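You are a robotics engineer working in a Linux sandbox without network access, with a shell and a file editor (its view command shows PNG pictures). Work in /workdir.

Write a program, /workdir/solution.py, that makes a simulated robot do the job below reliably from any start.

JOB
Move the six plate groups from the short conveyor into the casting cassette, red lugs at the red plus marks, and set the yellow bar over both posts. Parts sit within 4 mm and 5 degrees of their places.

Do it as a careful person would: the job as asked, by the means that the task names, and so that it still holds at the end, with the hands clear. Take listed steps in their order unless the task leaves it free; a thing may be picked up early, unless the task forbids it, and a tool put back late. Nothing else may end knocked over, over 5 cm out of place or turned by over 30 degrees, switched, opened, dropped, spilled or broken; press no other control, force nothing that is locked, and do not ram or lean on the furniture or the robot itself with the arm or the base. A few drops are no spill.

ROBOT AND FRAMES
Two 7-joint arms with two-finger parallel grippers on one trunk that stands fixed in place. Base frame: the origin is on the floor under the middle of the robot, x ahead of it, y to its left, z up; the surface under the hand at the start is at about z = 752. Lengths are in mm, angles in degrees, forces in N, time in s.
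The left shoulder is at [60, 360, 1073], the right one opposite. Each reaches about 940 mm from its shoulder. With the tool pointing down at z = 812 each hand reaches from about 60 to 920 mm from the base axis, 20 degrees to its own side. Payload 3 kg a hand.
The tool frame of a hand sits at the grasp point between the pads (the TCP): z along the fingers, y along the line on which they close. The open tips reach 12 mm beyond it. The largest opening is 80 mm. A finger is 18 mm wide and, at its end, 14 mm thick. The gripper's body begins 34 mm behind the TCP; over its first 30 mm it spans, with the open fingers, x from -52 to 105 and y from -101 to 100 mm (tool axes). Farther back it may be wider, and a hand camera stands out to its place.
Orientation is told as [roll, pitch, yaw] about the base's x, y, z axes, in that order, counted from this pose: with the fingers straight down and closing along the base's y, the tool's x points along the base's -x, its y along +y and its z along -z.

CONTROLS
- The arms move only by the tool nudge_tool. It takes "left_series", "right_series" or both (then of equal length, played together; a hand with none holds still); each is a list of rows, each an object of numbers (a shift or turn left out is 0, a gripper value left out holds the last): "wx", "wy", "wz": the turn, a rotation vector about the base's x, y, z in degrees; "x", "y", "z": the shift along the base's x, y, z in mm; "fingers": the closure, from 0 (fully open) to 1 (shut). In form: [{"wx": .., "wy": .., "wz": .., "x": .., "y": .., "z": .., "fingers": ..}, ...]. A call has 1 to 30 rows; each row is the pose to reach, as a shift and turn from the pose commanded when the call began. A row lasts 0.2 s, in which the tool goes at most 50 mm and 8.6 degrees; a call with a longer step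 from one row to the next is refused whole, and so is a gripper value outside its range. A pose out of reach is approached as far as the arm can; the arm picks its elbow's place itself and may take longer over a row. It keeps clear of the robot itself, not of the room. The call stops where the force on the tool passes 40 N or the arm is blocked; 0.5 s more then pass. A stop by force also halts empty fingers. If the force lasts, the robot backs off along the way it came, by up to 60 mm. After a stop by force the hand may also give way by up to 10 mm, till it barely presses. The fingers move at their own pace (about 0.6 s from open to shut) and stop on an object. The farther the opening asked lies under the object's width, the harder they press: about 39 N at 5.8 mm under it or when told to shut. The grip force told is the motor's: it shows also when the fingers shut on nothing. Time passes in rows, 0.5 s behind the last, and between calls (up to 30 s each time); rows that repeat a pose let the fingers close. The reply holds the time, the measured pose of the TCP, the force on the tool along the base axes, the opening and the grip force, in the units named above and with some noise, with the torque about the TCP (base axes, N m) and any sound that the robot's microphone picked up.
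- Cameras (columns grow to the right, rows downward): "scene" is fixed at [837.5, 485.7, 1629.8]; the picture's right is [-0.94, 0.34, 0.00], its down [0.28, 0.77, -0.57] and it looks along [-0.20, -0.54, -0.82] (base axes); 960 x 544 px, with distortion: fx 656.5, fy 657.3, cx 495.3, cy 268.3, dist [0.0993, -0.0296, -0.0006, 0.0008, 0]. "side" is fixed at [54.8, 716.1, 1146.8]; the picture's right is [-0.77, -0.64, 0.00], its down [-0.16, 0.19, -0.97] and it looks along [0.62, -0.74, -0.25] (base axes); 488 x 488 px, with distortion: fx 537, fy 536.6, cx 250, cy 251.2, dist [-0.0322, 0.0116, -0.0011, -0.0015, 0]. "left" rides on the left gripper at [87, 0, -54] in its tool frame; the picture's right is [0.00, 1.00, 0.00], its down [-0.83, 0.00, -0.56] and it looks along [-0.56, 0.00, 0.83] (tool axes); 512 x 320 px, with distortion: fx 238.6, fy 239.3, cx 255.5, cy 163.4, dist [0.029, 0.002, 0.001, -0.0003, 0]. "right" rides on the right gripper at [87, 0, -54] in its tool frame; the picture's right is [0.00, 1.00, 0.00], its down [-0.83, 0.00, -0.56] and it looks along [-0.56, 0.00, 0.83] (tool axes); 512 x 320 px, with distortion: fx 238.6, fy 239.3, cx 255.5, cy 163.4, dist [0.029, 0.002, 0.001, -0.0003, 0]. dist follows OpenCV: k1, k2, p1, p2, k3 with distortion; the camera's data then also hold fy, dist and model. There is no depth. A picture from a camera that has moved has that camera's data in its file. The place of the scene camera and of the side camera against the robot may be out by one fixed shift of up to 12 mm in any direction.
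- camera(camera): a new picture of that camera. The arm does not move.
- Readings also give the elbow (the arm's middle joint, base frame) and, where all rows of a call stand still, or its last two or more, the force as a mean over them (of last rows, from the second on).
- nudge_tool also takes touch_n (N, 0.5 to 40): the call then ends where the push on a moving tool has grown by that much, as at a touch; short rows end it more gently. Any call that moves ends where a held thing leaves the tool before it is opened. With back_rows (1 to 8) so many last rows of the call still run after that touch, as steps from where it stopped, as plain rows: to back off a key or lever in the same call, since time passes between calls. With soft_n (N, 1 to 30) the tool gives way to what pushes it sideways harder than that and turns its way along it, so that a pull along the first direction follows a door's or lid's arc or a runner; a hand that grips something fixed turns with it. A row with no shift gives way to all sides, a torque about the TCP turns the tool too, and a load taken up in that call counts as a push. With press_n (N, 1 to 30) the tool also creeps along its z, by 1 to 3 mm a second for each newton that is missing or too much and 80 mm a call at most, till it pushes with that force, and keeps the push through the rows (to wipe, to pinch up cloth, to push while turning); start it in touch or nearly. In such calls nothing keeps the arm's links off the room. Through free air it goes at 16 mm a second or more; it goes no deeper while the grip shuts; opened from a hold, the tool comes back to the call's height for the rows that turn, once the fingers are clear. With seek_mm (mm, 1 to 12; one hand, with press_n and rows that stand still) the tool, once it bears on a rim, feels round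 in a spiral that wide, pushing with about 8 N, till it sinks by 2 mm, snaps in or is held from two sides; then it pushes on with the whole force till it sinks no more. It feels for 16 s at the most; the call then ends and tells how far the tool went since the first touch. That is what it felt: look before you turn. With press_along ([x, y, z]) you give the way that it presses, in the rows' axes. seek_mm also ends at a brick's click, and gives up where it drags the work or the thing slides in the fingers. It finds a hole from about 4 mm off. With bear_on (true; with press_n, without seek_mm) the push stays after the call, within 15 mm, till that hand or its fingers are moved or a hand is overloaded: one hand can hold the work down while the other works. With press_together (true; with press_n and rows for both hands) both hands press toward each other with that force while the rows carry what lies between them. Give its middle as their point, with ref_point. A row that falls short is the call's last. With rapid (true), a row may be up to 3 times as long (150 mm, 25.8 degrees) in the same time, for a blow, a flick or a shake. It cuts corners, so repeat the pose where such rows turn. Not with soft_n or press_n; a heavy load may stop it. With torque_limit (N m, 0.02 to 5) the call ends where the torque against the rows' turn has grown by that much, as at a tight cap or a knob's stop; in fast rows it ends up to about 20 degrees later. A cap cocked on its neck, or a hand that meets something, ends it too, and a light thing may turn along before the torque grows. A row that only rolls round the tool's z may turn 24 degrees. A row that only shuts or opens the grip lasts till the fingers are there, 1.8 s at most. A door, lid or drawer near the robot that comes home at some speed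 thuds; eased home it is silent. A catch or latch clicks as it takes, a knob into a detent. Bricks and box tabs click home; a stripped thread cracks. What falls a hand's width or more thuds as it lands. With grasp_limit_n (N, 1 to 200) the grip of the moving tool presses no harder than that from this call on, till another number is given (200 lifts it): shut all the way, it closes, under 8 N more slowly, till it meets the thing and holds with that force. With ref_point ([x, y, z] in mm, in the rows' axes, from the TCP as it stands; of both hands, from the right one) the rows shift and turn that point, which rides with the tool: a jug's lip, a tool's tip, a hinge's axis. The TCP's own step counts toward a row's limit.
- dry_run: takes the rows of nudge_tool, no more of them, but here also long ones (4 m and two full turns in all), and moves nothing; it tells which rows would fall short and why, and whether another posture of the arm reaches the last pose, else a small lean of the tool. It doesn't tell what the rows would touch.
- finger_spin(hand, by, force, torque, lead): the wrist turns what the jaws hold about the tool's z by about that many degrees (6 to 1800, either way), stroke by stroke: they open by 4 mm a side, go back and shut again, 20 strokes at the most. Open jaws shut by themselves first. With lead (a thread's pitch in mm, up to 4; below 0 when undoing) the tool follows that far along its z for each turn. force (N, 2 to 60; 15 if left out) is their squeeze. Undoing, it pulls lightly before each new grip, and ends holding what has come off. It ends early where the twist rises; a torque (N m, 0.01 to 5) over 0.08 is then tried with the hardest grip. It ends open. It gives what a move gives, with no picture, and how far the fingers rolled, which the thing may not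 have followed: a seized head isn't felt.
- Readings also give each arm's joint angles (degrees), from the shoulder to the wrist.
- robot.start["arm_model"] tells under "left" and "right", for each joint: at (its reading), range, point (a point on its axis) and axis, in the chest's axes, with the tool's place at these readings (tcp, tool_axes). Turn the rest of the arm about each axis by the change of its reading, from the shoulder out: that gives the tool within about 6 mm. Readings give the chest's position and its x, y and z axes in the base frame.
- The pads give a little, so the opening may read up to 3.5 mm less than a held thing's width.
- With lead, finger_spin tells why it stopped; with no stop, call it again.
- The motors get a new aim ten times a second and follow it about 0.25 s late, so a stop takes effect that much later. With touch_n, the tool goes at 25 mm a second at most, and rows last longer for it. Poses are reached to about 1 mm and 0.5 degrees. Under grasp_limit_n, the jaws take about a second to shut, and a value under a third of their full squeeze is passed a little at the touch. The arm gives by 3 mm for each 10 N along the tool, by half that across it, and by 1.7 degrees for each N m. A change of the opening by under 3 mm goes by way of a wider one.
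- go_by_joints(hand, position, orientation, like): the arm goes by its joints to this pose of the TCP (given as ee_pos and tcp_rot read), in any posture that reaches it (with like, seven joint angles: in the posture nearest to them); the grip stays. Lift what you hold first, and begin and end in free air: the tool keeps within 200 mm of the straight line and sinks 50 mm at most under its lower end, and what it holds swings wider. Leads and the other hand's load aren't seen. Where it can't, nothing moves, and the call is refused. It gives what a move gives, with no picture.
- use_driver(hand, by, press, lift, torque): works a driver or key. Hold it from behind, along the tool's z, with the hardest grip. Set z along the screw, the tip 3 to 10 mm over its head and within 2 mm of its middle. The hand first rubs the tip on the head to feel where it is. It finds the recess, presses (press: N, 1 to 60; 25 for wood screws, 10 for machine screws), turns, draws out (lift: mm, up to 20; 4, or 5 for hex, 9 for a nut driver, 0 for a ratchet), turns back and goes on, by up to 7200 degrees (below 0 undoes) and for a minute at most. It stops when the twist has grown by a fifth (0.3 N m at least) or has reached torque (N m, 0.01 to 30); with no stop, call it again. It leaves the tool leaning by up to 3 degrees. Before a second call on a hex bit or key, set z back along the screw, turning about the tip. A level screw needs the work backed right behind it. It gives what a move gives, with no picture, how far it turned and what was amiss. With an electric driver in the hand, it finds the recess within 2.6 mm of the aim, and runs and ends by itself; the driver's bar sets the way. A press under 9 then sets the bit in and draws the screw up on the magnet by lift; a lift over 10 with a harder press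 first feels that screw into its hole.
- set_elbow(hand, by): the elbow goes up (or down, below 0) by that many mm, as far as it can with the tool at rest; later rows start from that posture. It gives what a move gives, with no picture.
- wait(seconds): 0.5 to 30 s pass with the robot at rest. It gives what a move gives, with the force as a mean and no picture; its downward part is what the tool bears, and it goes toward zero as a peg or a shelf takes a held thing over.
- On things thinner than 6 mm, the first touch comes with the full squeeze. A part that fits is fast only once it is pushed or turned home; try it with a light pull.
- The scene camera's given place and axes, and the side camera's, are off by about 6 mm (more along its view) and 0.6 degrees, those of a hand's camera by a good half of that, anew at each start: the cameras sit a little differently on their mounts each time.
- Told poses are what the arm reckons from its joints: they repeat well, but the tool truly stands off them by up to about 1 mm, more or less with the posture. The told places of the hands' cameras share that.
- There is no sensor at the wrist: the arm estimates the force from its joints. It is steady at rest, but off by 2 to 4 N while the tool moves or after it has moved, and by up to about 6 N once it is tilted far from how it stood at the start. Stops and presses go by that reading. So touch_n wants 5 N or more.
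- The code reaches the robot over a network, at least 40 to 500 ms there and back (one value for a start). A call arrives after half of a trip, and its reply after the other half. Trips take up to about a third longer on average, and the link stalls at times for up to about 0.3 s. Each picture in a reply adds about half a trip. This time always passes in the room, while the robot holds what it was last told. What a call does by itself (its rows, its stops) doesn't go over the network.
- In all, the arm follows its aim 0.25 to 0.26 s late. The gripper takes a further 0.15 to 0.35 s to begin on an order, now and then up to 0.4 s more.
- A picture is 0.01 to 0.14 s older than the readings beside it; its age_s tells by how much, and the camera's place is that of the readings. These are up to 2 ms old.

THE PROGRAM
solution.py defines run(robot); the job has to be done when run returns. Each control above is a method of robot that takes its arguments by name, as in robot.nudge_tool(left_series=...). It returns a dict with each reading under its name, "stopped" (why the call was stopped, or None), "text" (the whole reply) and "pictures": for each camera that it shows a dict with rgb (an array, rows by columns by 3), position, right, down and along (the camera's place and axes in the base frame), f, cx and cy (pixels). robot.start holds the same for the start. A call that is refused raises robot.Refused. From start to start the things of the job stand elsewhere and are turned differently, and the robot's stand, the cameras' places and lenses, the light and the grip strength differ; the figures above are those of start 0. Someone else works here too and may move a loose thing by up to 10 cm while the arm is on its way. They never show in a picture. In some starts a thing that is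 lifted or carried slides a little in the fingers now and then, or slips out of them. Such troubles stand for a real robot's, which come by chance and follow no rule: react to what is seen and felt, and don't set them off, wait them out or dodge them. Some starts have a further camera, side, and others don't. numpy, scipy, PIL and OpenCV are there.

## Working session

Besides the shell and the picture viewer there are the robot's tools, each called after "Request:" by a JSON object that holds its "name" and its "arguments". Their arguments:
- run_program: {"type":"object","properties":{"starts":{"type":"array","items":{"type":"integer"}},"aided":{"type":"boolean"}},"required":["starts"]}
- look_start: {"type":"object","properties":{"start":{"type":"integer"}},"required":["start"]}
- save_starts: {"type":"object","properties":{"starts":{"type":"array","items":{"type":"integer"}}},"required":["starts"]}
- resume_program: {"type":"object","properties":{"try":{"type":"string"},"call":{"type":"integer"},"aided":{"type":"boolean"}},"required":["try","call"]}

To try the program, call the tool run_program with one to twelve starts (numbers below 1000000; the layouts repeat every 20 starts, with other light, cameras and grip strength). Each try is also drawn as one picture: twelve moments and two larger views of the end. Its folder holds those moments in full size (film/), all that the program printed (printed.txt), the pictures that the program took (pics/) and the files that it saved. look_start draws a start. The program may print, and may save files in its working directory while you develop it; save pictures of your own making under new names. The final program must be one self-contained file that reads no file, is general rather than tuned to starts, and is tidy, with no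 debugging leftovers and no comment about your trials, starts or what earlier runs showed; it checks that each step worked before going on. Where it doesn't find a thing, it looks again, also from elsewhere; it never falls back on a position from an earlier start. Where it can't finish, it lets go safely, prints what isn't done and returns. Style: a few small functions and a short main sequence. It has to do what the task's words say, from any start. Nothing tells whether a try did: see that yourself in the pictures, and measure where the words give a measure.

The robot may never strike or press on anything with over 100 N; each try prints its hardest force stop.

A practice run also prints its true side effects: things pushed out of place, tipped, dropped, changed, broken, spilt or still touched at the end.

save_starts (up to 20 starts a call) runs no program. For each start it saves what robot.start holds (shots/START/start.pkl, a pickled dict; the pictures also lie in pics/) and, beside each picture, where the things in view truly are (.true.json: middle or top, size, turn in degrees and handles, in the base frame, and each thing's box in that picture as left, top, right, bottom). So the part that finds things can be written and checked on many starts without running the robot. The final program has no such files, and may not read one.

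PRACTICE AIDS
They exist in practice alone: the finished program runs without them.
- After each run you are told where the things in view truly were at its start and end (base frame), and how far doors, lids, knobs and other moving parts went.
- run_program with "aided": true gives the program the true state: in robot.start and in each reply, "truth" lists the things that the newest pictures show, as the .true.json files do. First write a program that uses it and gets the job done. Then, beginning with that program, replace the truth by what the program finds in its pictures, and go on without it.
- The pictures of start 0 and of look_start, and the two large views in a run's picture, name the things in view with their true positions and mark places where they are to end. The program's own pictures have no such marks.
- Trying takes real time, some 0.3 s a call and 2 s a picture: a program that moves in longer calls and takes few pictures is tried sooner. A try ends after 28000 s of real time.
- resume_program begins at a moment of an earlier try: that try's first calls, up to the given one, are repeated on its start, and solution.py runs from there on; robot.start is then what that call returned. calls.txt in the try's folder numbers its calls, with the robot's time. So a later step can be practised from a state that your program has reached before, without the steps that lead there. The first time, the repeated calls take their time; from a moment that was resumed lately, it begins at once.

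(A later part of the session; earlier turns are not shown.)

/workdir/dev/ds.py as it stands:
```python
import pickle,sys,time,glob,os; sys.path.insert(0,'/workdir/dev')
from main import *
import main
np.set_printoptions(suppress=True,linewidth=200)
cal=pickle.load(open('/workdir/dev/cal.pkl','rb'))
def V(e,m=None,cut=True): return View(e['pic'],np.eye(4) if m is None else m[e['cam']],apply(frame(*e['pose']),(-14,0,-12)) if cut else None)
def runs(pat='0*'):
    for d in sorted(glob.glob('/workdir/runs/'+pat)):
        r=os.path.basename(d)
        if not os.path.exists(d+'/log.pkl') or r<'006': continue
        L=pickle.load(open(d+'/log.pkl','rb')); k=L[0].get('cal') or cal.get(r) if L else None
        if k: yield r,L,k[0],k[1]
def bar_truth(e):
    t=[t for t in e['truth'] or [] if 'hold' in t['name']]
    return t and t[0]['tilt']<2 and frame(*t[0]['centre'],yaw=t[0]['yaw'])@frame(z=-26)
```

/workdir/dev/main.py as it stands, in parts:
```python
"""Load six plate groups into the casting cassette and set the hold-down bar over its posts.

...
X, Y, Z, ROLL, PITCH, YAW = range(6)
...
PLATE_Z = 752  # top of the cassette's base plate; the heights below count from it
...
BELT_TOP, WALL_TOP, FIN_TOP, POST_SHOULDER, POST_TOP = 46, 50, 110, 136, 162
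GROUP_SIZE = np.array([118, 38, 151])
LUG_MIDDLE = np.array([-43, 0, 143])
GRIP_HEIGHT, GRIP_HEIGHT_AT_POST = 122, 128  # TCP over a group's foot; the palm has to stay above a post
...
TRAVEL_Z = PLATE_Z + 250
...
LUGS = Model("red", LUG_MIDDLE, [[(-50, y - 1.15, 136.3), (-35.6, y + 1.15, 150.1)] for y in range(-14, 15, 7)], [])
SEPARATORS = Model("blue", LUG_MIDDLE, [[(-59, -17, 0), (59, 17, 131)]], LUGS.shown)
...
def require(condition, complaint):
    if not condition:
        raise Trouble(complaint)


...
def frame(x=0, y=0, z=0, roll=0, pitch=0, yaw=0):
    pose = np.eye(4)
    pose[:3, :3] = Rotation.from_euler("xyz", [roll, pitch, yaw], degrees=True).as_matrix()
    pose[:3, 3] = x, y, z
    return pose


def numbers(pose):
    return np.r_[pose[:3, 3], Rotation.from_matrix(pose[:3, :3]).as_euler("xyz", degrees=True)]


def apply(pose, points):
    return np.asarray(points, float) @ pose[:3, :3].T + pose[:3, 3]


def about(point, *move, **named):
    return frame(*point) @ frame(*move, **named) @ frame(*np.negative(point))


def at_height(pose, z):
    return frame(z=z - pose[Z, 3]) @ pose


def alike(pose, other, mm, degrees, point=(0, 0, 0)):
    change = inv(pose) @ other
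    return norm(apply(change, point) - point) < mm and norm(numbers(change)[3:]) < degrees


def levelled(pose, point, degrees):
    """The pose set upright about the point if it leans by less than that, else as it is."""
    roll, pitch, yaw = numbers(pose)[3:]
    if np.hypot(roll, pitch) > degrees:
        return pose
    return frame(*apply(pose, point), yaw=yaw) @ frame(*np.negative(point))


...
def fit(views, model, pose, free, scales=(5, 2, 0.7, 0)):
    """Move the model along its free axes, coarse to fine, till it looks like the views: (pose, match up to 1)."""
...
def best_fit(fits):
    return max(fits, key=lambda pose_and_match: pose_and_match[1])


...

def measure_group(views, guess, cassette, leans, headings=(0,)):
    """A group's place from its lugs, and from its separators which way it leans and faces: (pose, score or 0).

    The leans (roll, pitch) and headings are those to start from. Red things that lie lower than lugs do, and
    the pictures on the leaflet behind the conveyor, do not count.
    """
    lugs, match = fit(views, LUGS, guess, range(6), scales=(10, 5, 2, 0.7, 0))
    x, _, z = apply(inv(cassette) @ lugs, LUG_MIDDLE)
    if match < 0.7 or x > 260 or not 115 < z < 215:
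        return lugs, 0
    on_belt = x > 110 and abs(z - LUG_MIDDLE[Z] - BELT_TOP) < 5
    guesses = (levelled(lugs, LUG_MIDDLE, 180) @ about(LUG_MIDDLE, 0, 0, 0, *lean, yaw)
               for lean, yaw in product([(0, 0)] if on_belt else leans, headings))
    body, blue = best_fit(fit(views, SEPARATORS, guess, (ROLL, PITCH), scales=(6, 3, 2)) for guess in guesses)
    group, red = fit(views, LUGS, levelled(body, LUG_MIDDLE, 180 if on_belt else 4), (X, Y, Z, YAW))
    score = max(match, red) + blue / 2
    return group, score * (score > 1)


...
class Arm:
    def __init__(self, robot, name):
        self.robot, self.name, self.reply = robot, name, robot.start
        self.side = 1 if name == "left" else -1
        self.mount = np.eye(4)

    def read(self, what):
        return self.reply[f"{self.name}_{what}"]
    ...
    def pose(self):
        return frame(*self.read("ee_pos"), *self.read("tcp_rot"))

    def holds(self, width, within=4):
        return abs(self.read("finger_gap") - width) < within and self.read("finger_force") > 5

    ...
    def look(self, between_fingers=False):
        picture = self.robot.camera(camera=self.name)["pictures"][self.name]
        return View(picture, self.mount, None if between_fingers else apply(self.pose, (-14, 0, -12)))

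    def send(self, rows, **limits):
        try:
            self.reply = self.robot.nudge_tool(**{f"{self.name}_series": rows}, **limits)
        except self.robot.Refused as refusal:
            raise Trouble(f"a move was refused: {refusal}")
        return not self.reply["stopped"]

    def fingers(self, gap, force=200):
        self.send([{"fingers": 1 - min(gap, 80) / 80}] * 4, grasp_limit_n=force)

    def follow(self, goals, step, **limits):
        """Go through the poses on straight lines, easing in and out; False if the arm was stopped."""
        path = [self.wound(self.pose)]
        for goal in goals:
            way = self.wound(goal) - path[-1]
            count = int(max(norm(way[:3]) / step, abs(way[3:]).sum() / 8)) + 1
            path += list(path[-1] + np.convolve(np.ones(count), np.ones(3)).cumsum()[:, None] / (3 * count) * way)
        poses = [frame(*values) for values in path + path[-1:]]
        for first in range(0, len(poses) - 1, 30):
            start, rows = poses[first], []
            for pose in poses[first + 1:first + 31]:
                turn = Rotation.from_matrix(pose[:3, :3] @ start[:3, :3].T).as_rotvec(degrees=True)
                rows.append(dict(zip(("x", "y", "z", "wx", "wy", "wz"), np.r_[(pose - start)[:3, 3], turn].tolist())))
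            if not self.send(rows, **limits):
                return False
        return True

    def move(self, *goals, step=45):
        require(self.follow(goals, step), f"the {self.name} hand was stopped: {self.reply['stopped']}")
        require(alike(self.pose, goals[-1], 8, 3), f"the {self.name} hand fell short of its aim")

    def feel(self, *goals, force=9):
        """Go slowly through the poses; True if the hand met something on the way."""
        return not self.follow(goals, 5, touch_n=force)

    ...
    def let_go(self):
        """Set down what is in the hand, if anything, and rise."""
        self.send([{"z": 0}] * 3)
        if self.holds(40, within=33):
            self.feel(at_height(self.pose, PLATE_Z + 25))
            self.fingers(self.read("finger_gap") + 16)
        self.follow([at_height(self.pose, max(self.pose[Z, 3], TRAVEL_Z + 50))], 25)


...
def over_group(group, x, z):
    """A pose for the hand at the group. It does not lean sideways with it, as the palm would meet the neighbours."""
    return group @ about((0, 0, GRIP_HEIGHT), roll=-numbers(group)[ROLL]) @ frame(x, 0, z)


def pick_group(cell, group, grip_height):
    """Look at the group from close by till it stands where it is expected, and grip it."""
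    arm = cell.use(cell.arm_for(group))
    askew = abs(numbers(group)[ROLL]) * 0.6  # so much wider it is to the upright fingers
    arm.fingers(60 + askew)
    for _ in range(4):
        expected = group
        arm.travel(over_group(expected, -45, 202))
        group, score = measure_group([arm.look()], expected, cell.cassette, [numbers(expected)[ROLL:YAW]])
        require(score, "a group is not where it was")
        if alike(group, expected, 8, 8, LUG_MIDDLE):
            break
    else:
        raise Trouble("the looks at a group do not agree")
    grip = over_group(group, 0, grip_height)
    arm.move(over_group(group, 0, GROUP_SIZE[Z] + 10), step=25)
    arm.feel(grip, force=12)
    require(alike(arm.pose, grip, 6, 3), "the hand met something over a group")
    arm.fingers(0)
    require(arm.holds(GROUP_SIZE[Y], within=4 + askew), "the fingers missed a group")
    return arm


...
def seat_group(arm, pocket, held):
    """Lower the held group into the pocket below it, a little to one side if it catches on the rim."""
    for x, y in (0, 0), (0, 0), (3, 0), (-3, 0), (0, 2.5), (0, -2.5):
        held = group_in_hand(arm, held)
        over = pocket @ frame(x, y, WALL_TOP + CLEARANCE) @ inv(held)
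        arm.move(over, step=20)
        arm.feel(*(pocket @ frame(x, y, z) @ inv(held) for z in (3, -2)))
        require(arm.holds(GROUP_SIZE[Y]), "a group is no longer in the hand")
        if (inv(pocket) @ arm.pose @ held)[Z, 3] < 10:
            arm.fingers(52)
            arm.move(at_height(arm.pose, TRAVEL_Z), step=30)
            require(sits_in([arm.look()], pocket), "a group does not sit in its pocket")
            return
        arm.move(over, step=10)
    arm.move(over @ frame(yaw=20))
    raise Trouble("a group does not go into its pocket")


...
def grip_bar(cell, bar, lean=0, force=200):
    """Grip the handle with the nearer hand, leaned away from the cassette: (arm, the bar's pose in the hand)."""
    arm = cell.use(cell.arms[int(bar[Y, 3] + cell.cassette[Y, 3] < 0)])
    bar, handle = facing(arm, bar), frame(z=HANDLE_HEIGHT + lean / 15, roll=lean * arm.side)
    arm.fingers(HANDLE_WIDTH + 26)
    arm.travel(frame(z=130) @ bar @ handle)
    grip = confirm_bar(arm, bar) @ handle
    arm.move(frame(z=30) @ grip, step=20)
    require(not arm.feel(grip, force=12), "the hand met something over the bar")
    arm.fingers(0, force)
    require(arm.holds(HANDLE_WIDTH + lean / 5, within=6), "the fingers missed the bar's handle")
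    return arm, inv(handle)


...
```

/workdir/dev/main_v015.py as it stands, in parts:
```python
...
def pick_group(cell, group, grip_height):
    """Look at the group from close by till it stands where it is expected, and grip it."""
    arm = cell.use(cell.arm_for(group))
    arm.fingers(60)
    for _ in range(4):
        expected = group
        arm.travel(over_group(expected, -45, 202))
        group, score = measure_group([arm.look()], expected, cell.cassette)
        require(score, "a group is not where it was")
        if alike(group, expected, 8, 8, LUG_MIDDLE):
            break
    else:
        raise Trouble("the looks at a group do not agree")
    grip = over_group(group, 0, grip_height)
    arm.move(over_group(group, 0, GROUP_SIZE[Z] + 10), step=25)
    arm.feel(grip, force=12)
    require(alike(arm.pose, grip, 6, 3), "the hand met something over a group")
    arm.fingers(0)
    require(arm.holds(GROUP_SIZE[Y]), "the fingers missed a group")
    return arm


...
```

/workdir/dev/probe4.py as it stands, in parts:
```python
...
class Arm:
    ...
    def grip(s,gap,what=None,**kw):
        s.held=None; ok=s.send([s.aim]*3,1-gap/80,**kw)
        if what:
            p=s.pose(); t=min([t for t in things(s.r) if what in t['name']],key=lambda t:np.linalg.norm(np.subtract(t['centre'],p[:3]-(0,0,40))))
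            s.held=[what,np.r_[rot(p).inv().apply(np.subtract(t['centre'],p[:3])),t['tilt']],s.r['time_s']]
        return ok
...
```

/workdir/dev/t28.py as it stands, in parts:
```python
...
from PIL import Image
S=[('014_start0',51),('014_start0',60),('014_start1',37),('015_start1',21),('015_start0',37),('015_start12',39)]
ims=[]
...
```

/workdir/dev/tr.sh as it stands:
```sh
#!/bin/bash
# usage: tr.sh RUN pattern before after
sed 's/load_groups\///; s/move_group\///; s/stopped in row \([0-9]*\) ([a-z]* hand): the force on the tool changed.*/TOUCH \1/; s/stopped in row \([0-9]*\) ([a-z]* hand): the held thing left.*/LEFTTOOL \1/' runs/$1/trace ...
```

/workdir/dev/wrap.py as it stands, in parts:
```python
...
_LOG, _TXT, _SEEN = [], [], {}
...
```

View /workdir/runs/016_start1/film.png

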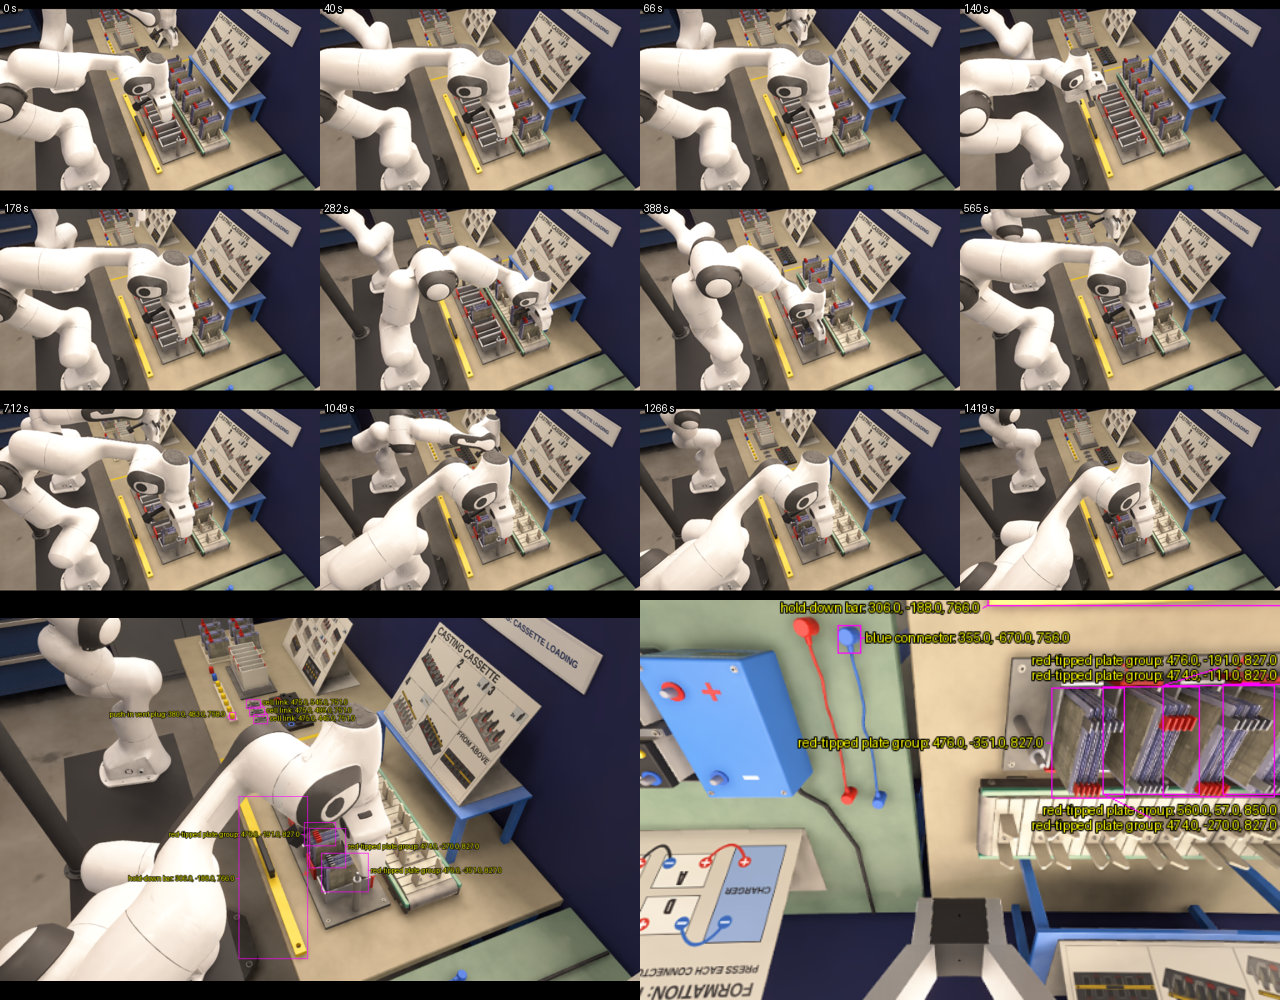

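```bash
cd /workdir; dev/tr.sh 016_start1 "left hand\): the force" 22 14 | grep -v "fit \|find_groups" | cut -c1-200; dev/tr.sh 016_start1 "find_groups" | grep -v '^--' | tail -42 | head -22
```

```text
1039.8 #175 pick_group left n4 [474.2, 49.3, 1282.4] [-0.1, 10.1, -0.1] F [-1.9, 0.4, -0.1] gap 59.7 0.1  
1043.8 #176 pick_group left n17 [618.8, 111.1, 1001.9] [0.0, 0.2, -1.2] F [-1.3, 0.5, 0.3] gap 59.7 0.0  
1043.8 #177 picture 50 pick_group
   group pick_group/measure_group 1.37 centre [667.1, 110.9, 873.1] [0.0, 0.0, 1.1]
1046.1 #178 pick_group left n6 [667.0, 110.6, 957.4] [0.0, -0.3, 1.0] F [-0.8, 1.1, 1.5] gap 59.7 0.1  
1048.7 #179 pick_group left n10 [667.4, 111.4, 926.0] [0.2, 0.2, 1.0] F [-1.1, 1.9, 2.0] gap 59.7 0.1  
1050.5 #180 pick_group left n4 [667.6, 109.7, 926.6] [-0.4, 0.2, 0.8] F [1.1, -1.4, -0.3] gap 39.7 33.9  
      truth ('red-', (666.0, 105.0, 875.0), 0.0, 6)
      truth ('red-', (567.0, 37.0, 865.0), -18.0, 45)
   route [[194, 258, 185, 1], [85, 258, 185, 1], [65, 200, 200, -19], [65, 200, 185, -19], [0, 200, 185, -19], [0, 200, 185, -19], [0, 200, 185, 0]]
1056.1 #181 move_group left n24 [538.4, 51.1, 1078.9] [0.6, -0.1, -18.5] F [-0.4, 1.0, -11.0] gap 38.0 35.4  
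      truth ('red-', (538.0, 52.0, 1025.0), -19.0, 1)
      truth ('red-', (566.0, 49.0, 858.0), -18.0, 58)
1062.7 #182 move_group left n30 [473.6, 49.6, 1065.8] [-0.1, 0.0, -0.2] F [1.4, 1.6, -12.1] gap 38.0 34.9  
      truth ('red-', (473.0, 49.0, 1011.0), 0.0, 0)
1062.7 #183 picture 51 seat_group/group_in_hand
1065.2 #184 seat_group left n10 [474.2, 48.5, 987.8] [-0.1, -1.0, 0.5] F [-0.9, 0.8, -5.6] gap 38.0 34.9 stopped in row 8 (left hand): the force on the tool passed its limit at 44 N (the rea
      truth ('red-', (474.0, 48.0, 934.0), 0.0, 2)
      truth ('red-', (561.0, 53.0, 852.0), -21.0, 82)
1066.4 #185  left n3 [474.2, 48.6, 987.8] [-0.1, -1.0, 0.4] F [-0.6, 0.9, -6.4] gap 38.0 34.9  
1067.7 #186  left n30 [474.1, 48.3, 988.0] [0.0, -0.7, 0.3] F [-0.3, 1.7, -9.6] gap 38.0 34.9 TOUCH 3
      truth ('red-', (473.0, 48.0, 934.0), 0.0, 1)
      truth ('red-', (561.0, 53.0, 851.0), -21.0, 83)
1069.5 #187  left n4 [475.0, 48.4, 987.6] [-0.1, -0.7, 0.3] F [-1.6, 0.5, -0.2] gap 53.9 0.0  {'heard': 'thud'}
      truth ('red-', (-45.0, 457.0, 30.0), 161.0, 99)
      truth ('red-', (560.0, 57.0, 850.0), -21.0, 90)
      truth ('hold', (306.0, -188.0, 766.0), -90.0, 0)
1071.3 #188  left n6 [474.4, 48.7, 1051.9] [-0.1, -0.7, 0.3] F [-0.1, 2.8, -0.8] gap 53.9 0.0  {'heard': 'thud'}
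      truth ('red-', (-48.0, 453.0, 19.0), 160.0, 90)
1074.3 #189 load_groups left n12 [489.0, 9.7, 1171.8] [0.2, 7.9, 0.5] F [-1.3, 2.0, -0.8] gap 53.9 0.0  
1074.3 #190 picture 52 load_groups
   group find_groups/measure_group 1.08 centre [663.8, 109.3, 875.0] [0.0, 0.0, -1.5]
   group find_groups/measure_group 1.29 centre [473.8, -270.5, 828.9] [0.0, 0.0, 0.2]
   group find_groups/measure_group 1.38 centre [473.3, -111.4, 829.0] [0.0, 0.0, 0.8]
   group find_groups/measure_group 1.29 centre [473.8, -270.5, 828.9] [0.0, 0.0, 0.2]
   group find_groups/measure_group 1.36 centre [475.4, -191.1, 828.8] [0.0, 0.0, 179.6]
   group find_groups/measure_group 1.22 centre [465.6, -347.1, 836.2] [-6.3, -9.2, -176.7]
   group find_groups/measure_group 1.34 centre [473.9, -271.1, 829.1] [0.0, 0.0, -0.0]
   group find_groups/measure_group 1.39 centre [473.5, -112.0, 828.8] [0.0, 0.0, 0.2]
   group find_groups/measure_group 1.21 centre [467.8, -375.1, 839.3] [26.4, -6.0, 172.5]
   group find_groups/measure_group 1.36 centre [475.6, -191.7, 828.4] [0.0, 0.0, 180.0]
   group find_groups/measure_group 1.36 centre [475.6, -191.7, 828.4] [0.0, 0.0, 180.0]
   group find_groups/measure_group 1.21 centre [468.0, -375.1, 839.1] [26.3, -5.8, 172.6]
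   group find_groups/measure_group 1.36 centre [475.6, -191.7, 828.4] [0.0, 0.0, 180.0]
   group find_groups/measure_group 1.32 centre [471.9, -266.2, 828.2] [4.1, 1.3, -0.7]
   group find_groups/measure_group 1.36 centre [473.4, -111.3, 828.8] [0.0, 0.0, 0.7]
   group find_groups/measure_group 1.15 centre [473.4, -379.4, 836.4] [28.8, 0.3, 174.1]
   group find_groups/measure_group 1.33 centre [475.6, -191.3, 828.6] [0.0, 0.0, 179.9]
   group find_groups/measure_group 1.32 centre [475.6, -191.3, 828.6] [0.0, 0.0, 179.9]
   group find_groups/measure_group 1.26 centre [468.8, -262.2, 827.1] [7.1, 3.7, 0.1]
   group find_groups/measure_group 1.33 centre [473.5, -111.8, 828.5] [0.0, 0.0, 0.5]
   group find_groups/measure_group 1.26 centre [474.4, -293.9, 833.7] [-21.1, -0.3, 1.2]
   group find_groups/measure_group 1.37 centre [473.5, -111.8, 828.5] [0.0, 0.0, 0.5]
```

```bash
cd /workdir/dev && python - <<'E'
s=open('main.py').read()
def rep(a,b):
    global s
    assert s.count(a)==1,(a,s.count(a)); s=s.replace(a,b)
rep('''    """A pose for the hand at the group. It does not lean sideways with it, as the palm would meet the neighbours."""
    return group @ about((0, 0, GRIP_HEIGHT), roll=-numbers(group)[ROLL]) @ frame(x, 0, z)
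''','''    """A pose for the hand at the group; it leans less to the side than that, to keep the palm off the neighbours."""
    return group @ about((0, 0, GRIP_HEIGHT), roll=-np.clip(numbers(group)[ROLL], -8, 8)) @ frame(x, 0, z)
''')
rep('''    askew = abs(numbers(group)[ROLL]) * 0.6  # so much wider it is to the upright fingers
    arm.fingers(60 + askew)
''','''    arm.fingers(60)
''')
rep('''    arm.move(over_group(group, 0, GROUP_SIZE[Z] + 10), step=25)
    arm.feel(grip, force=12)
    require(alike(arm.pose, grip, 6, 3), "the hand met something over a group")
    arm.fingers(0)
    require(arm.holds(GROUP_SIZE[Y], within=4 + askew), "the fingers missed a group")
''','''    arm.feel(over_group(group, 0, GROUP_SIZE[Z] + 15), grip, force=12)
    require(alike(arm.pose, grip, 6, 3), "the hand met something over a group")
    arm.grip()
    require(arm.holds(GROUP_SIZE[Y], within=6), "the fingers missed a group")
''')
rep('''        self.mount = np.eye(4)

    def read''','''        self.mount, self.gripped_at = np.eye(4), self.pose

    def read''')
rep('''    def follow(self, goals''','''    def grip(self, force=200):
        self.fingers(0, force)
        self.gripped_at = self.pose

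    def follow(self, goals''')
rep('''        """Set down what is in the hand, if anything, and rise."""
        self.send([{"z": 0}] * 3)
        if self.holds(40, within=33):
''','''        """Set down what is in the hand, if anything, where it was taken unless it is at the table, and rise."""
        self.send([{"z": 0}] * 3)
        if self.holds(40, within=33):
            if self.pose[Z, 3] > PLATE_Z + WALL_TOP and not alike(self.pose, self.gripped_at, 10, 5):
                self.follow([at_height(pose, TRAVEL_Z + 100) for pose in (self.pose, self.gripped_at)], 25)
''')
rep('''    arm.move(over @ frame(yaw=20))
''','')
rep('''    arm.fingers(0, force)
    require(arm.holds(HANDLE''','''    arm.grip(force)
    require(arm.holds(HANDLE''')
open('main.py','w').write(s)
E
cat > t33.py <<'E'
# lean estimates for seated groups (true lean 0) among neighbours, by scale list
from ds import *
leans=(0, 0), (30, 0), (-30, 0), (0, 25), (0, -25)
n=0
for r,L,c,m in [*runs('016*'),*runs('015_start0'),*runs('014_start3')]:
    idx=[i for i in range(len(L)-4) if [x['tag'] for x in L[i:i+4]]==['load_groups']*4 and L[i-1]['tag']!='load_groups']
    for i in idx[2::3]:
        O=[V(x,m) for x in L[i:i+4]]
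        TT={tuple(t['centre']):t for e in L[i:i+4] for t in e['truth'] if 'plate group' in t['name']}.values()
        for t in TT:
            p=apply(inv(c),t['centre'])
            if not(abs(p[0])<5 and abs(p[2]-75)<3): continue
            n+=1
            if n%2!=int(sys.argv[1]): continue
            T=frame(*t['centre'],yaw=t['yaw'])@frame(z=-75.5); out=''
            for sc in (3,2),(4,2),(6,3,2):
                F=[fit(O,SEPARATORS,T@about(LUG_MIDDLE,0,0,0,*l),(ROLL,PITCH),scales=sc) for l in leans]
                g,s=best_fit(F); red=[fit(O,LUGS,x,(X,Y,Z,YAW),scales=(2,0))[1] for x in (F[0][0],g)]
                out+=' | %3.0f%4.0f .%02d r.%02d best %3.0f%4.0f .%02d r.%02d'%(*numbers(F[0][0])[3:5],F[0][1]*100,red[0]*100,*numbers(g)[3:5],s*100,red[1]*100)
            print(r[1:].replace('start',''),i,int(p[1]),out,flush=True)
E
(OMP_NUM_THREADS=1 timeout 560 python t33.py 0 > /tmp/a0 2>&1 & OMP_NUM_THREADS=1 timeout 560 python t33.py 1 > /tmp/a1 2>&1; wait); sort /tmp/a0 /tmp/a1
```

```text
14_3 34 -200  |   2   0 .70 r.89 best  10   1 .74 r.88 |   1   0 .70 r.89 best  10   0 .75 r.88 |   1   0 .71 r.89 best   1  -2 .71 r.89
14_3 34 -40  |  -2   1 .81 r.96 best  -2   1 .81 r.96 |  -1   1 .80 r.97 best  -1   1 .80 r.97 |  -2   1 .81 r.96 best  -2   1 .81 r.96
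14_3 61 -200  |   0   1 .42 r.75 best  18   0 .52 r.80 |  -0   1 .42 r.75 best  14  -0 .57 r.79 |  -0   1 .42 r.75 best  14  -1 .57 r.79
14_3 61 -40  |  -3   1 .75 r.98 best  -3   1 .78 r.98 |  -4   1 .74 r.98 best  -3   0 .78 r.98 |  -3   1 .76 r.98 best  -3   1 .76 r.98
14_3 61 118  |  -5   2 .72 r.98 best  -7   1 .75 r.98 |  -4   1 .71 r.98 best  -7   0 .76 r.98 |  -4   1 .73 r.98 best -10   1 .75 r.98
14_3 61 198  |  -0  -2 .34 r.78 best  14   6 .54 r.82 |   0  -2 .34 r.79 best  18   5 .49 r.81 |   1  -2 .33 r.79 best  13   5 .47 r.81
15_0 33 -200  |  -2   0 .72 r.95 best  10  -1 .74 r.92 |  -2   0 .72 r.95 best  10   0 .73 r.92 |  -2   0 .72 r.95 best  -2   0 .72 r.95
15_0 33 -41  |  -2   0 .80 r.96 best  -2   0 .80 r.96 |  -2   0 .80 r.96 best  -2   0 .80 r.96 |  -2  -0 .80 r.96 best  -1   0 .80 r.96
15_0 57 -200  |   2   1 .45 r.81 best  15  -1 .66 r.81 |   2   1 .47 r.81 best  15  -1 .64 r.81 |   2  -0 .47 r.81 best  15  -1 .64 r.80
15_0 57 -41  |  -3   0 .78 r.98 best  -4  -1 .79 r.98 |  -3  -0 .78 r.98 best  -3  -1 .79 r.98 |  -3  -0 .78 r.98 best  -3  -0 .78 r.98
15_0 87 -200  |   0   1 .39 r.82 best  30  -2 .41 r.71 |  -1   2 .40 r.82 best  28  -3 .42 r.72 |  -1   1 .40 r.81 best  29  -2 .42 r.72
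15_0 87 -41  |  -3   0 .68 r.98 best  -1  -2 .75 r.98 |  -2   1 .69 r.98 best  -1  -2 .74 r.98 |  -2   1 .69 r.98 best   2  -0 .80 r.98
15_0 87 120  |   1  -0 .57 r.94 best  -2  -0 .71 r.96 |   2  -1 .57 r.94 best  -2  -0 .72 r.96 |   2  -1 .56 r.94 best  -0   0 .59 r.95
15_0 87 200  |   1   0 .44 r.82 best  29  -3 .50 r.95 |   3   1 .43 r.84 best  29  -3 .49 r.94 |   3   1 .42 r.85 best  29  -3 .48 r.94
15_0 87 40  |  -1   0 .70 r.98 best   0  -1 .76 r.98 |  -1   0 .70 r.98 best   0  -5 .72 r.98 |  -1   1 .72 r.98 best  -1   1 .72 r.98
16_1 25 -200  |   3   0 .71 r.91 best  10   1 .79 r.91 |   3  -0 .73 r.91 best  10   1 .77 r.92 |   4  -0 .73 r.91 best   4  -0 .73 r.91
16_1 25 -40  |   3   0 .81 r.97 best   3   0 .81 r.97 |   2  -0 .82 r.97 best   2  -0 .82 r.97 |   2   0 .82 r.97 best   2   0 .82 r.97
16_1 46 -119  |   1   0 .51 r.96 best -19  -1 .61 r.97 |   1   1 .51 r.96 best -16  -0 .60 r.97 |   1   1 .51 r.96 best -18  -0 .60 r.97
16_1 46 -200  |   1  -3 .43 r.78 best  14  -4 .65 r.77 |   1  -3 .42 r.78 best  15  -4 .67 r.77 |   1  -5 .43 r.78 best  14  -5 .61 r.77
16_1 46 -40  |   4  -0 .66 r.98 best   2  -1 .67 r.98 |   4  -0 .66 r.98 best   4  -0 .66 r.98 |   4  -1 .68 r.98 best   4  -1 .68 r.98
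16_1 46 39  |  -5   1 .61 r.98 best  -3   1 .69 r.98 |  -4   1 .64 r.98 best  -3   1 .71 r.98 |  -5   1 .61 r.98 best  -4  -1 .73 r.98
```

```bash
cd /workdir/dev && python - <<'E'
s=open('main.py').read()
def rep(a,b):
    global s
    assert s.count(a)==1,(a,s.count(a)); s=s.replace(a,b)
rep("def measure_group(views, guess, cassette, leans, headings=(0,)):","def measure_group(views, guess, cassette, leans=((0, 0),), headings=(0,)):")
rep('''    The leans (roll, pitch) and headings are those to start from. Red things that lie lower than lugs do, and
    the pictures on the leaflet behind the conveyor, do not count.
''','''    The leans (roll, pitch) and headings are tried on top of the guess. Red things that lie lower than lugs do,
    and the pictures on the leaflet behind the conveyor, do not count.
''')
rep('''    guesses = (levelled(lugs, LUG_MIDDLE, 180) @ about(LUG_MIDDLE, 0, 0, 0, *lean, yaw)
               for lean, yaw in product([(0, 0)] if on_belt else leans, headings))
    body, blue = best_fit(fit(views, SEPARATORS, guess, (ROLL, PITCH), scales=(6, 3, 2)) for guess in guesses)
''','''    start = levelled(lugs, LUG_MIDDLE, 180) @ about(LUG_MIDDLE, 0, 0, 0, *numbers(guess)[ROLL:YAW])
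    turns = (about(LUG_MIDDLE, 0, 0, 0, *lean, yaw) for lean in (leans[:1] if on_belt else leans) for yaw in headings)
    body, blue = best_fit(fit(views, SEPARATORS, start @ turn, (ROLL, PITCH), scales=(6, 3, 2)) for turn in turns)
''')
rep('''        group, score = measure_group([arm.look()], expected, cell.cassette, [numbers(expected)[ROLL:YAW]])
''','''        view, unrolled = arm.look(), expected @ about(LUG_MIDDLE, roll=-numbers(expected)[ROLL])
        group, score = best_fit(measure_group([view], guess, cell.cassette) for guess in (expected, unrolled))
''')
open('main.py','w').write(s)
E
cat > t34.py <<'E'
from ds import *
D=pickle.load(open('strays.pkl','rb'))
for n,d in enumerate(D):
    if n%2!=int(sys.argv[1]): continue
    C=[V(d['es'][4],d['m'])]; T=d['true']; out=''
    for r in (-28,-14,0,15,29):
        e=T@about(LUG_MIDDLE,2,-2,2,r,4,2); un=e@about(LUG_MIDDLE,roll=-numbers(e)[ROLL])
        h,t=best_fit(measure_group(C,g,d['c']) for g in (e,un))
        out+=' | %.2f%3.0f%4.0f%3.0f'%(t,*numbers(inv(T)@h)[3:])
    print('%2d %3.0f%4.0f'%(n,*numbers(T)[3:5]),out,flush=True)
E
(OMP_NUM_THREADS=1 timeout 560 python t34.py 0 > /tmp/a0 2>&1 & OMP_NUM_THREADS=1 timeout 560 python t34.py 1 > /tmp/a1 2>&1; wait); sort -n /tmp/a0 /tmp/a1
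```

```text
 0  -0  -0  | 1.25  0   0  1 | 1.25  0   0  1 | 1.25  0   0  1 | 1.25  0   0  1 | 1.25  0   0  1
 1  -0  -0  | 1.27  0   0 -0 | 1.27  0   0 -0 | 1.27  0   0 -0 | 1.27  0   0 -0 | 1.27  0   0 -0
 2  -0  -0  | 1.26  0   0 -0 | 1.27  0   0 -0 | 1.26  0   0 -0 | 1.26  0   0 -0 | 1.26  0   0 -0
 3  -0  -0  | 1.22  0   0 -0 | 1.22  0   0 -0 | 1.22  0   0 -0 | 1.22  0   0 -0 | 1.22  0   0 -0
 4  -0   0  | 1.25  0  -0 -0 | 1.25  0  -0 -0 | 1.25  0  -0 -0 | 1.26  0  -0 -0 | 1.25  0  -0 -0
 5  -0   0  | 1.27  0  -0 -1 | 1.27  0  -0 -1 | 1.27  0  -0 -1 | 1.27  0  -0 -1 | 1.27  0  -0 -1
 6  -1   3  | 1.32  1   4  0 | 1.32  1   4  0 | 1.32  1   4  0 | 1.32  1   4  0 | 1.32  1   4  0
 7  -0   4  | 1.28  1   0 -0 | 1.28  1   0 -0 | 1.28  1   0 -0 | 1.28  1   0 -0 | 1.28  1   0 -0
 8  -0   2  | 1.30  0   3 -1 | 1.34  0  -2 -1 | 1.30  0   3 -1 | 1.30  0   3 -1 | 1.30  0   3 -1
 9   1   3  | 1.30 -1   4  0 | 1.30 -1   4  0 | 1.31 -1   4  0 | 1.30 -1   4  0 | 1.30 -1   4  0
10   1 -21  | 1.21-36 -11 -3 | 1.19 -2   7 -1 | 1.20 -0   9 -0 | 1.19 -2   7 -1 | 1.23 42  11 17
11   0   3  | 1.34 -0   4  0 | 1.34 -0   4  0 | 1.34 -0   4  0 | 1.34 -0   4  0 | 1.34 -0   4  0
12   1   4  | 1.29 -1  -4  0 | 1.29 -1  -4  0 | 1.30 -1  -4  0 | 1.29 -1  -4  0 | 1.29 -1  -4  0
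13 -35  -5  | 1.18-24  -6-11 | 1.35 -7   2 -5 | 1.40 -3   1 -1 | 1.15 16  -6  3 | 0.00 22 -15 29
14  -0   2  | 1.32 -0   4  0 | 1.32 -0   4  0 | 1.32 -0   4  0 | 1.32 -0   4  0 | 1.32 -0   4  0
15  -0   3  | 1.32  1   3 -0 | 1.32  1   3 -0 | 1.32  1   3 -0 | 1.32  1   3 -0 | 1.32  1   3 -0
16  -1   3  | 1.29  1   4  0 | 1.29  1   4  0 | 1.29  1   4  0 | 1.29  1   4  0 | 1.29  1   4  0
17   1 -14  | 1.19 -5   9 -2 | 1.19 -5   9 -2 | 1.19 -5   9 -2 | 1.23 15   9  7 | 1.19 -5   9 -2
18   0   3  | 1.30  0   2  0 | 1.30  0   2  0 | 1.30  0   2  0 | 1.30  0   2  0 | 1.30  0   2  0
19   0   3  | 1.30 -0   4 -0 | 1.30 -0   4 -0 | 1.30 -0   4 -0 | 1.30 -0   4 -0 | 1.30 -0   4 -0
20   0   3  | 1.30 -1   6 -0 | 1.30 -1   6 -0 | 1.31 -0   6  0 | 1.30 -1   6 -0 | 1.30 -1   6 -0
21  -0   3  | 1.32 -0   4  0 | 1.32 -0   4  0 | 1.32 -0   4  0 | 1.32 -0   4  0 | 1.32 -0   4  0
22  -0   0  | 1.28  0  -0  0 | 1.28  0  -0  0 | 1.28  0  -0  0 | 1.28  0  -0  0 | 1.28  0  -0  0
23   1   2  | 1.31 -0   4  0 | 1.34 -1  -2  0 | 1.31 -0   4  0 | 1.31 -0   4  0 | 1.31 -0   4  0
24   0   3  | 1.32 -0   2 -0 | 1.32 -0   2 -0 | 1.32 -0   2 -0 | 1.32 -0   2 -0 | 1.32 -0   2 -0
25   4 -12  | 1.24 -5   1 -2 | 1.24 -5   1 -2 | 1.24 -5   1 -2 | 1.24 -5   1 -2 | 1.24 -5   1 -2
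26  -1   3  | 1.32  1   4 -0 | 1.32  1   4 -0 | 1.33  1   4 -0 | 1.32  1   4 -0 | 1.32  1   4 -0
27   0   3  | 1.33  0   4 -0 | 1.33  0   4 -0 | 1.33  0   4 -0 | 1.33  0   4 -0 | 1.33  0   4 -0
28   1   4  | 1.29 -1  -4  1 | 1.29 -1  -4  1 | 1.29 -1  -4  1 | 1.29 -1  -4  1 | 1.29 -1  -4  1
29 -30  -4  | 1.20-26  -5-14 | 1.33-10   2 -6 | 1.36 -3   0 -4 | 1.37 -2  -0 -3 | 0.00 21 -21 35
30  -1   3  | 1.33  2   3 -1 | 1.35  1  -3 -1 | 1.33  2   3 -1 | 1.33  2   3 -1 | 1.33  2   3 -1
31  -1 -23  | 1.29  3  19  0 | 1.29  3  19  0 | 1.30  3  18  1 | 1.29  3  19  0 | 1.29  3  19  0
```

```bash
cd /workdir; cat dev/main.py dev/wrap.py > solution.py
```

```text
(no output)
```

Request:
{"name": "resume_program", "arguments": {"try": "015_start1", "call": 139, "aided": true}}

```text
start 1: the program ran to its end; ended at 773 s after 125 calls; force stops 0; side effects: none; picture: runs/017_start1/film.png
truly, at the start (base frame, mm): red-tipped plate group middle [665.0, 100.0, 873.0], turned 0.0 degrees; red-tipped plate group middle [665.0, 0.0, 873.0], turned 0.0 degrees; red-tipped plate group middle [665.0, -100.0, 873.0], turned 0.0 degrees; red-tipped plate group middle [663.0, -199.0, 873.0], turned 0.0 degrees; red-tipped plate group middle [665.0, -300.0, 873.0], turned 0.0 degrees; red-tipped plate group middle [665.0, -400.0, 873.0], turned 0.0 degrees; hold-down bar middle [346.0, -185.0, 766.0], turned -88.0 degrees; leaflet middle [879.0, -142.0, 1073.0], turned -90.0 degrees; cell link middle [475.0, 345.0, 751.0], turned 0.0 degrees; blue connector middle [355.0, -670.0, 756.0], turned 0.0 degrees
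truly, at the end (base frame, mm): red-tipped plate group middle [474.0, 50.0, 827.0], turned 0.0 degrees; red-tipped plate group middle [475.0, -30.0, 827.0], turned -180.0 degrees; red-tipped plate group middle [474.0, -111.0, 827.0], turned 0.0 degrees; red-tipped plate group middle [476.0, -191.0, 827.0], turned -180.0 degrees; red-tipped plate group middle [474.0, -270.0, 827.0], turned 0.0 degrees; red-tipped plate group middle [476.0, -351.0, 827.0], turned -180.0 degrees; hold-down bar middle [474.0, -151.0, 914.0], turned -90.0 degrees; push-in vent plug middle [380.0, 483.0, 758.0], turned -90.0 degrees; cell link middle [475.0, 495.0, 751.0], turned 0.0 degrees; cell link middle [475.0, 545.0, 751.0], turned 0.0 degrees; cell link middle [475.0, 445.0, 751.0], turned 0.0 degrees
Done: six groups sit in the cassette and the bar lies over both posts.
cpu 56 pictures 38
```

```bash
cd /workdir; cat > dev/hook_back.py <<'E'

def _hook(s, h, w, kw):
    rows = kw[h + '_series']
    if 'touch_n' in kw or 'fingers' in rows[0]: return kw
    for name, when in ('seat_group', (3,)), ('thread_bar', (1,)):
        if w.endswith(name) and s.last[h][h + '_finger_force'] > 5:
            s.count[name] = s.count.get(name, 0) + 1
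            if s.count[name] in when: s.count['fake'] = 1; _TXT.append('   FAKE STOP')
    if w == 'set_bar' and s.last[h][h + '_finger_force'] > 5 and s.count.get('thread_bar') and not s.count.get('dropped') and len(rows) > 14:
        s.count['dropped'] = 1
        rng = np.random.default_rng(int(abs(s.start['left_ee_pos'][0]) * 10))
        k = int(rng.integers(3, len(rows) - 3))
        rows = [dict(r) for r in rows[:k + 3]]; rows += [dict(rows[-1]) for _ in range(2)]
        rows[k]['fingers'] = 1 - 28 / 80; rows[k + 3]['fingers'] = 1
        _TXT.append(f'   DROP at {rows[k]}'); s.count['fake'] = 1
        return {h + '_series': rows[:30]}
    return kw
E
cat dev/main.py dev/wrap.py dev/hook_back.py > solution.py
```

```text
(no output)
```

Request:
{"name": "run_program", "arguments": {"starts": [10,12,2,3], "aided": true}}

```text
start 10: the program ran to its end; ended at 827 s after 290 calls; force stops 0; side effects: none; picture: runs/018_start10/film.png
truly, at the start (base frame, mm): red-tipped plate group middle [665.0, 300.0, 873.0], turned 0.0 degrees; red-tipped plate group middle [665.0, 200.0, 873.0], turned 0.0 degrees; red-tipped plate group middle [665.0, 100.0, 873.0], turned 0.0 degrees; red-tipped plate group middle [665.0, 0.0, 873.0], turned 0.0 degrees; red-tipped plate group middle [665.0, -100.0, 873.0], turned 0.0 degrees; red-tipped plate group middle [665.0, -200.0, 873.0], turned 0.0 degrees; hold-down bar middle [342.0, -18.0, 766.0], turned -89.0 degrees; leaflet middle [879.0, 43.0, 1073.0], turned -91.0 degrees; blue connector middle [625.0, -470.0, 756.0], turned 180.0 degrees
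truly, at the end (base frame, mm): red-tipped plate group middle [475.0, 250.0, 827.0], turned 0.0 degrees; red-tipped plate group middle [476.0, 170.0, 827.0], turned -180.0 degrees; red-tipped plate group middle [476.0, 91.0, 827.0], turned 0.0 degrees; red-tipped plate group middle [476.0, 11.0, 827.0], turned 180.0 degrees; red-tipped plate group middle [476.0, -69.0, 827.0], turned 0.0 degrees; red-tipped plate group middle [475.0, -149.0, 827.0], turned 180.0 degrees; hold-down bar middle [475.0, 50.0, 914.0], turned -90.0 degrees; red connector middle [345.0, -525.0, 756.0], turned 0.0 degrees; blue connector middle [355.0, -470.0, 756.0], turned 0.0 degrees; red lead middle [480.0, -527.0, 749.0]; cell link middle [475.0, 545.0, 751.0], turned 0.0 degrees; blue lead middle [490.0, -472.0, 749.0]; cell link middle [475.0, 595.0, 751.0], turned 0.0 degrees
Looking again: the right hand was stopped: DROP by the wrapper
Looking again: the left hand was stopped: DROP by the wrapper
Looking again: the left hand was stopped: DROP by the wrapper
Looking again: the hand met something over the bar
Looking again: the hand met something over the bar
Done: six groups sit in the cassette and the bar lies over both posts.
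cpu 103 pictures 77

start 12: the program ran to its end; ended at 1062 s after 276 calls; force stops 0; side effects: none; picture: runs/018_start12/film.png
truly, at the start (base frame, mm): red-tipped plate group middle [765.0, 100.0, 873.0], turned 0.0 degrees; red-tipped plate group middle [765.0, 0.0, 873.0], turned 0.0 degrees; red-tipped plate group middle [768.0, -92.0, 873.0], turned -87.0 degrees; red-tipped plate group middle [765.0, -200.0, 873.0], turned 0.0 degrees; red-tipped plate group middle [765.0, -300.0, 873.0], turned 0.0 degrees; red-tipped plate group middle [767.0, -412.0, 873.0], turned -88.0 degrees; hold-down bar middle [442.0, -184.0, 766.0], turned -91.0 degrees; cell link middle [575.0, 345.0, 751.0], turned 0.0 degrees
truly, at the end (base frame, mm): red-tipped plate group middle [765.0, 103.0, 874.0], turned 0.0 degrees; red-tipped plate group middle [753.0, 34.0, 910.0], turned -3.0 degrees; red-tipped plate group middle [575.0, -110.0, 827.0], turned 0.0 degrees; red-tipped plate group middle [575.0, -190.0, 827.0], turned 180.0 degrees; red-tipped plate group middle [576.0, -31.0, 827.0], turned 180.0 degrees; red-tipped plate group middle [575.0, -270.0, 827.0], turned 0.0 degrees; hold-down bar middle [407.0, -183.0, 766.0], turned -90.0 degrees; push-in vent plug middle [480.0, 483.0, 758.0], turned -90.0 degrees
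Looking again: the right hand was stopped: DROP by the wrapper
Looking again: not all six groups are to be seen
Looking again: not all six groups are to be seen
Looking again: the hand met something over a group
Looking again: not all six groups are to be seen
Looking again: not all six groups are to be seen
Looking again: not all six groups are to be seen
Looking again: not all six groups are to be seen
Looking again: not all six groups are to be seen
Looking again: a group is not where it was
Looking again: not all six groups are to be seen
Looking again: not all six groups are to be seen
Looking again: not all six groups are to be seen
Looking again: not all six groups are to be seen
Not done: not all groups sit in the cassette, and the bar is not set.
cpu 461 pictures 85

start 2: the program ran to its end; ended at 856 s after 290 calls; force stops 0; side effects: none; picture: runs/018_start2/film.png
truly, at the start (base frame, mm): red-tipped plate group middle [615.0, 200.0, 873.0], turned 0.0 degrees; red-tipped plate group middle [615.0, 100.0, 873.0], turned 0.0 degrees; red-tipped plate group middle [618.0, 1.0, 873.0], turned 0.0 degrees; red-tipped plate group middle [614.0, -102.0, 873.0], turned 1.0 degrees; red-tipped plate group middle [615.0, -200.0, 873.0], turned 0.0 degrees; red-tipped plate group middle [611.0, -299.0, 873.0], turned -1.0 degrees; hold-down bar middle [271.0, -79.0, 766.0], turned -88.0 degrees; leaflet middle [826.0, -50.0, 1073.0], turned -90.0 degrees; motorcycle battery cover middle [545.0, 545.0, 753.0], turned -90.0 degrees
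truly, at the end (base frame, mm): red-tipped plate group middle [424.0, 149.0, 827.0], turned 0.0 degrees; red-tipped plate group middle [425.0, 70.0, 827.0], turned -180.0 degrees; red-tipped plate group middle [424.0, -10.0, 827.0], turned 0.0 degrees; red-tipped plate group middle [424.0, -91.0, 827.0], turned 180.0 degrees; red-tipped plate group middle [426.0, -171.0, 827.0], turned 0.0 degrees; red-tipped plate group middle [424.0, -251.0, 827.0], turned 180.0 degrees; hold-down bar middle [425.0, -50.0, 914.0], turned -90.0 degrees; push-in vent plug middle [330.0, 582.0, 758.0], turned -90.0 degrees; cell link middle [425.0, 545.0, 751.0], turned 0.0 degrees; cell link middle [425.0, 495.0, 751.0], turned 0.0 degrees; blue connector middle [305.0, -570.0, 756.0], turned 0.0 degrees; blue lead middle [440.0, -572.0, 749.0]; cell link middle [425.0, 595.0, 751.0], turned 0.0 degrees; cell link middle [425.0, 445.0, 751.0], turned 0.0 degrees; red lead middle [430.0, -627.0, 749.0]; red connector middle [295.0, -625.0, 756.0], turned 0.0 degrees
Looking again: the right hand was stopped: stopped in row 8 (right hand): the held thing left the tool; the commanded pose is now the measured one
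Looking again: the right hand was stopped: DROP by the wrapper
Looking again: the right hand was stopped: stopped in row 17 (right hand): the held thing left the tool; the commanded pose is now the measured one
Looking again: the right hand was stopped: DROP by the wrapper
Looking again: the right hand was stopped: DROP by the wrapper
Done: six groups sit in the cassette and the bar lies over both posts.
cpu 153 pictures 77

start 3: the program ran to its end; ended at 768 s after 255 calls; force stops 1, the hardest at 40 N; side effects: none; picture: runs/018_start3/film.png
truly, at the start (base frame, mm): red-tipped plate group middle [665.0, 150.0, 873.0], turned 0.0 degrees; red-tipped plate group middle [665.0, 50.0, 873.0], turned 0.0 degrees; red-tipped plate group middle [665.0, -50.0, 873.0], turned 0.0 degrees; red-tipped plate group middle [665.0, -150.0, 873.0], turned 0.0 degrees; red-tipped plate group middle [665.0, -250.0, 873.0], turned 0.0 degrees; red-tipped plate group middle [665.0, -350.0, 873.0], turned 0.0 degrees; hold-down bar middle [327.0, -141.0, 766.0], turned -90.0 degrees; leaflet middle [869.0, -109.0, 1073.0], turned -90.0 degrees; cell link middle [475.0, 395.0, 751.0], turned 0.0 degrees
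truly, at the end (base frame, mm): red-tipped plate group middle [475.0, 99.0, 827.0], turned 0.0 degrees; red-tipped plate group middle [475.0, 19.0, 827.0], turned -180.0 degrees; red-tipped plate group middle [476.0, -60.0, 827.0], turned 0.0 degrees; red-tipped plate group middle [475.0, -139.0, 827.0], turned -180.0 degrees; red-tipped plate group middle [476.0, -219.0, 827.0], turned 0.0 degrees; red-tipped plate group middle [476.0, -299.0, 827.0], turned 180.0 degrees; hold-down bar middle [475.0, -100.0, 914.0], turned -90.0 degrees; push-in vent plug middle [380.0, 532.0, 758.0], turned -90.0 degrees; blue connector middle [355.0, -620.0, 756.0], turned 0.0 degrees; cell link middle [475.0, 495.0, 751.0], turned 0.0 degrees; cell link middle [475.0, 545.0, 751.0], turned 0.0 degrees; cell link middle [475.0, 445.0, 751.0], turned 0.0 degrees; cell link middle [475.0, 595.0, 751.0], turned 0.0 degrees
Looking again: the left hand was stopped: DROP by the wrapper
Looking again: the left hand was stopped: stopped in row 9 (left hand): the held thing left the tool; the commanded pose is now the measured one
Looking again: the right hand was stopped: DROP by the wrapper
Looking again: the right hand was stopped: DROP by the wrapper
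Done: six groups sit in the cassette and the bar lies over both posts.
cpu 123 pictures 67
```

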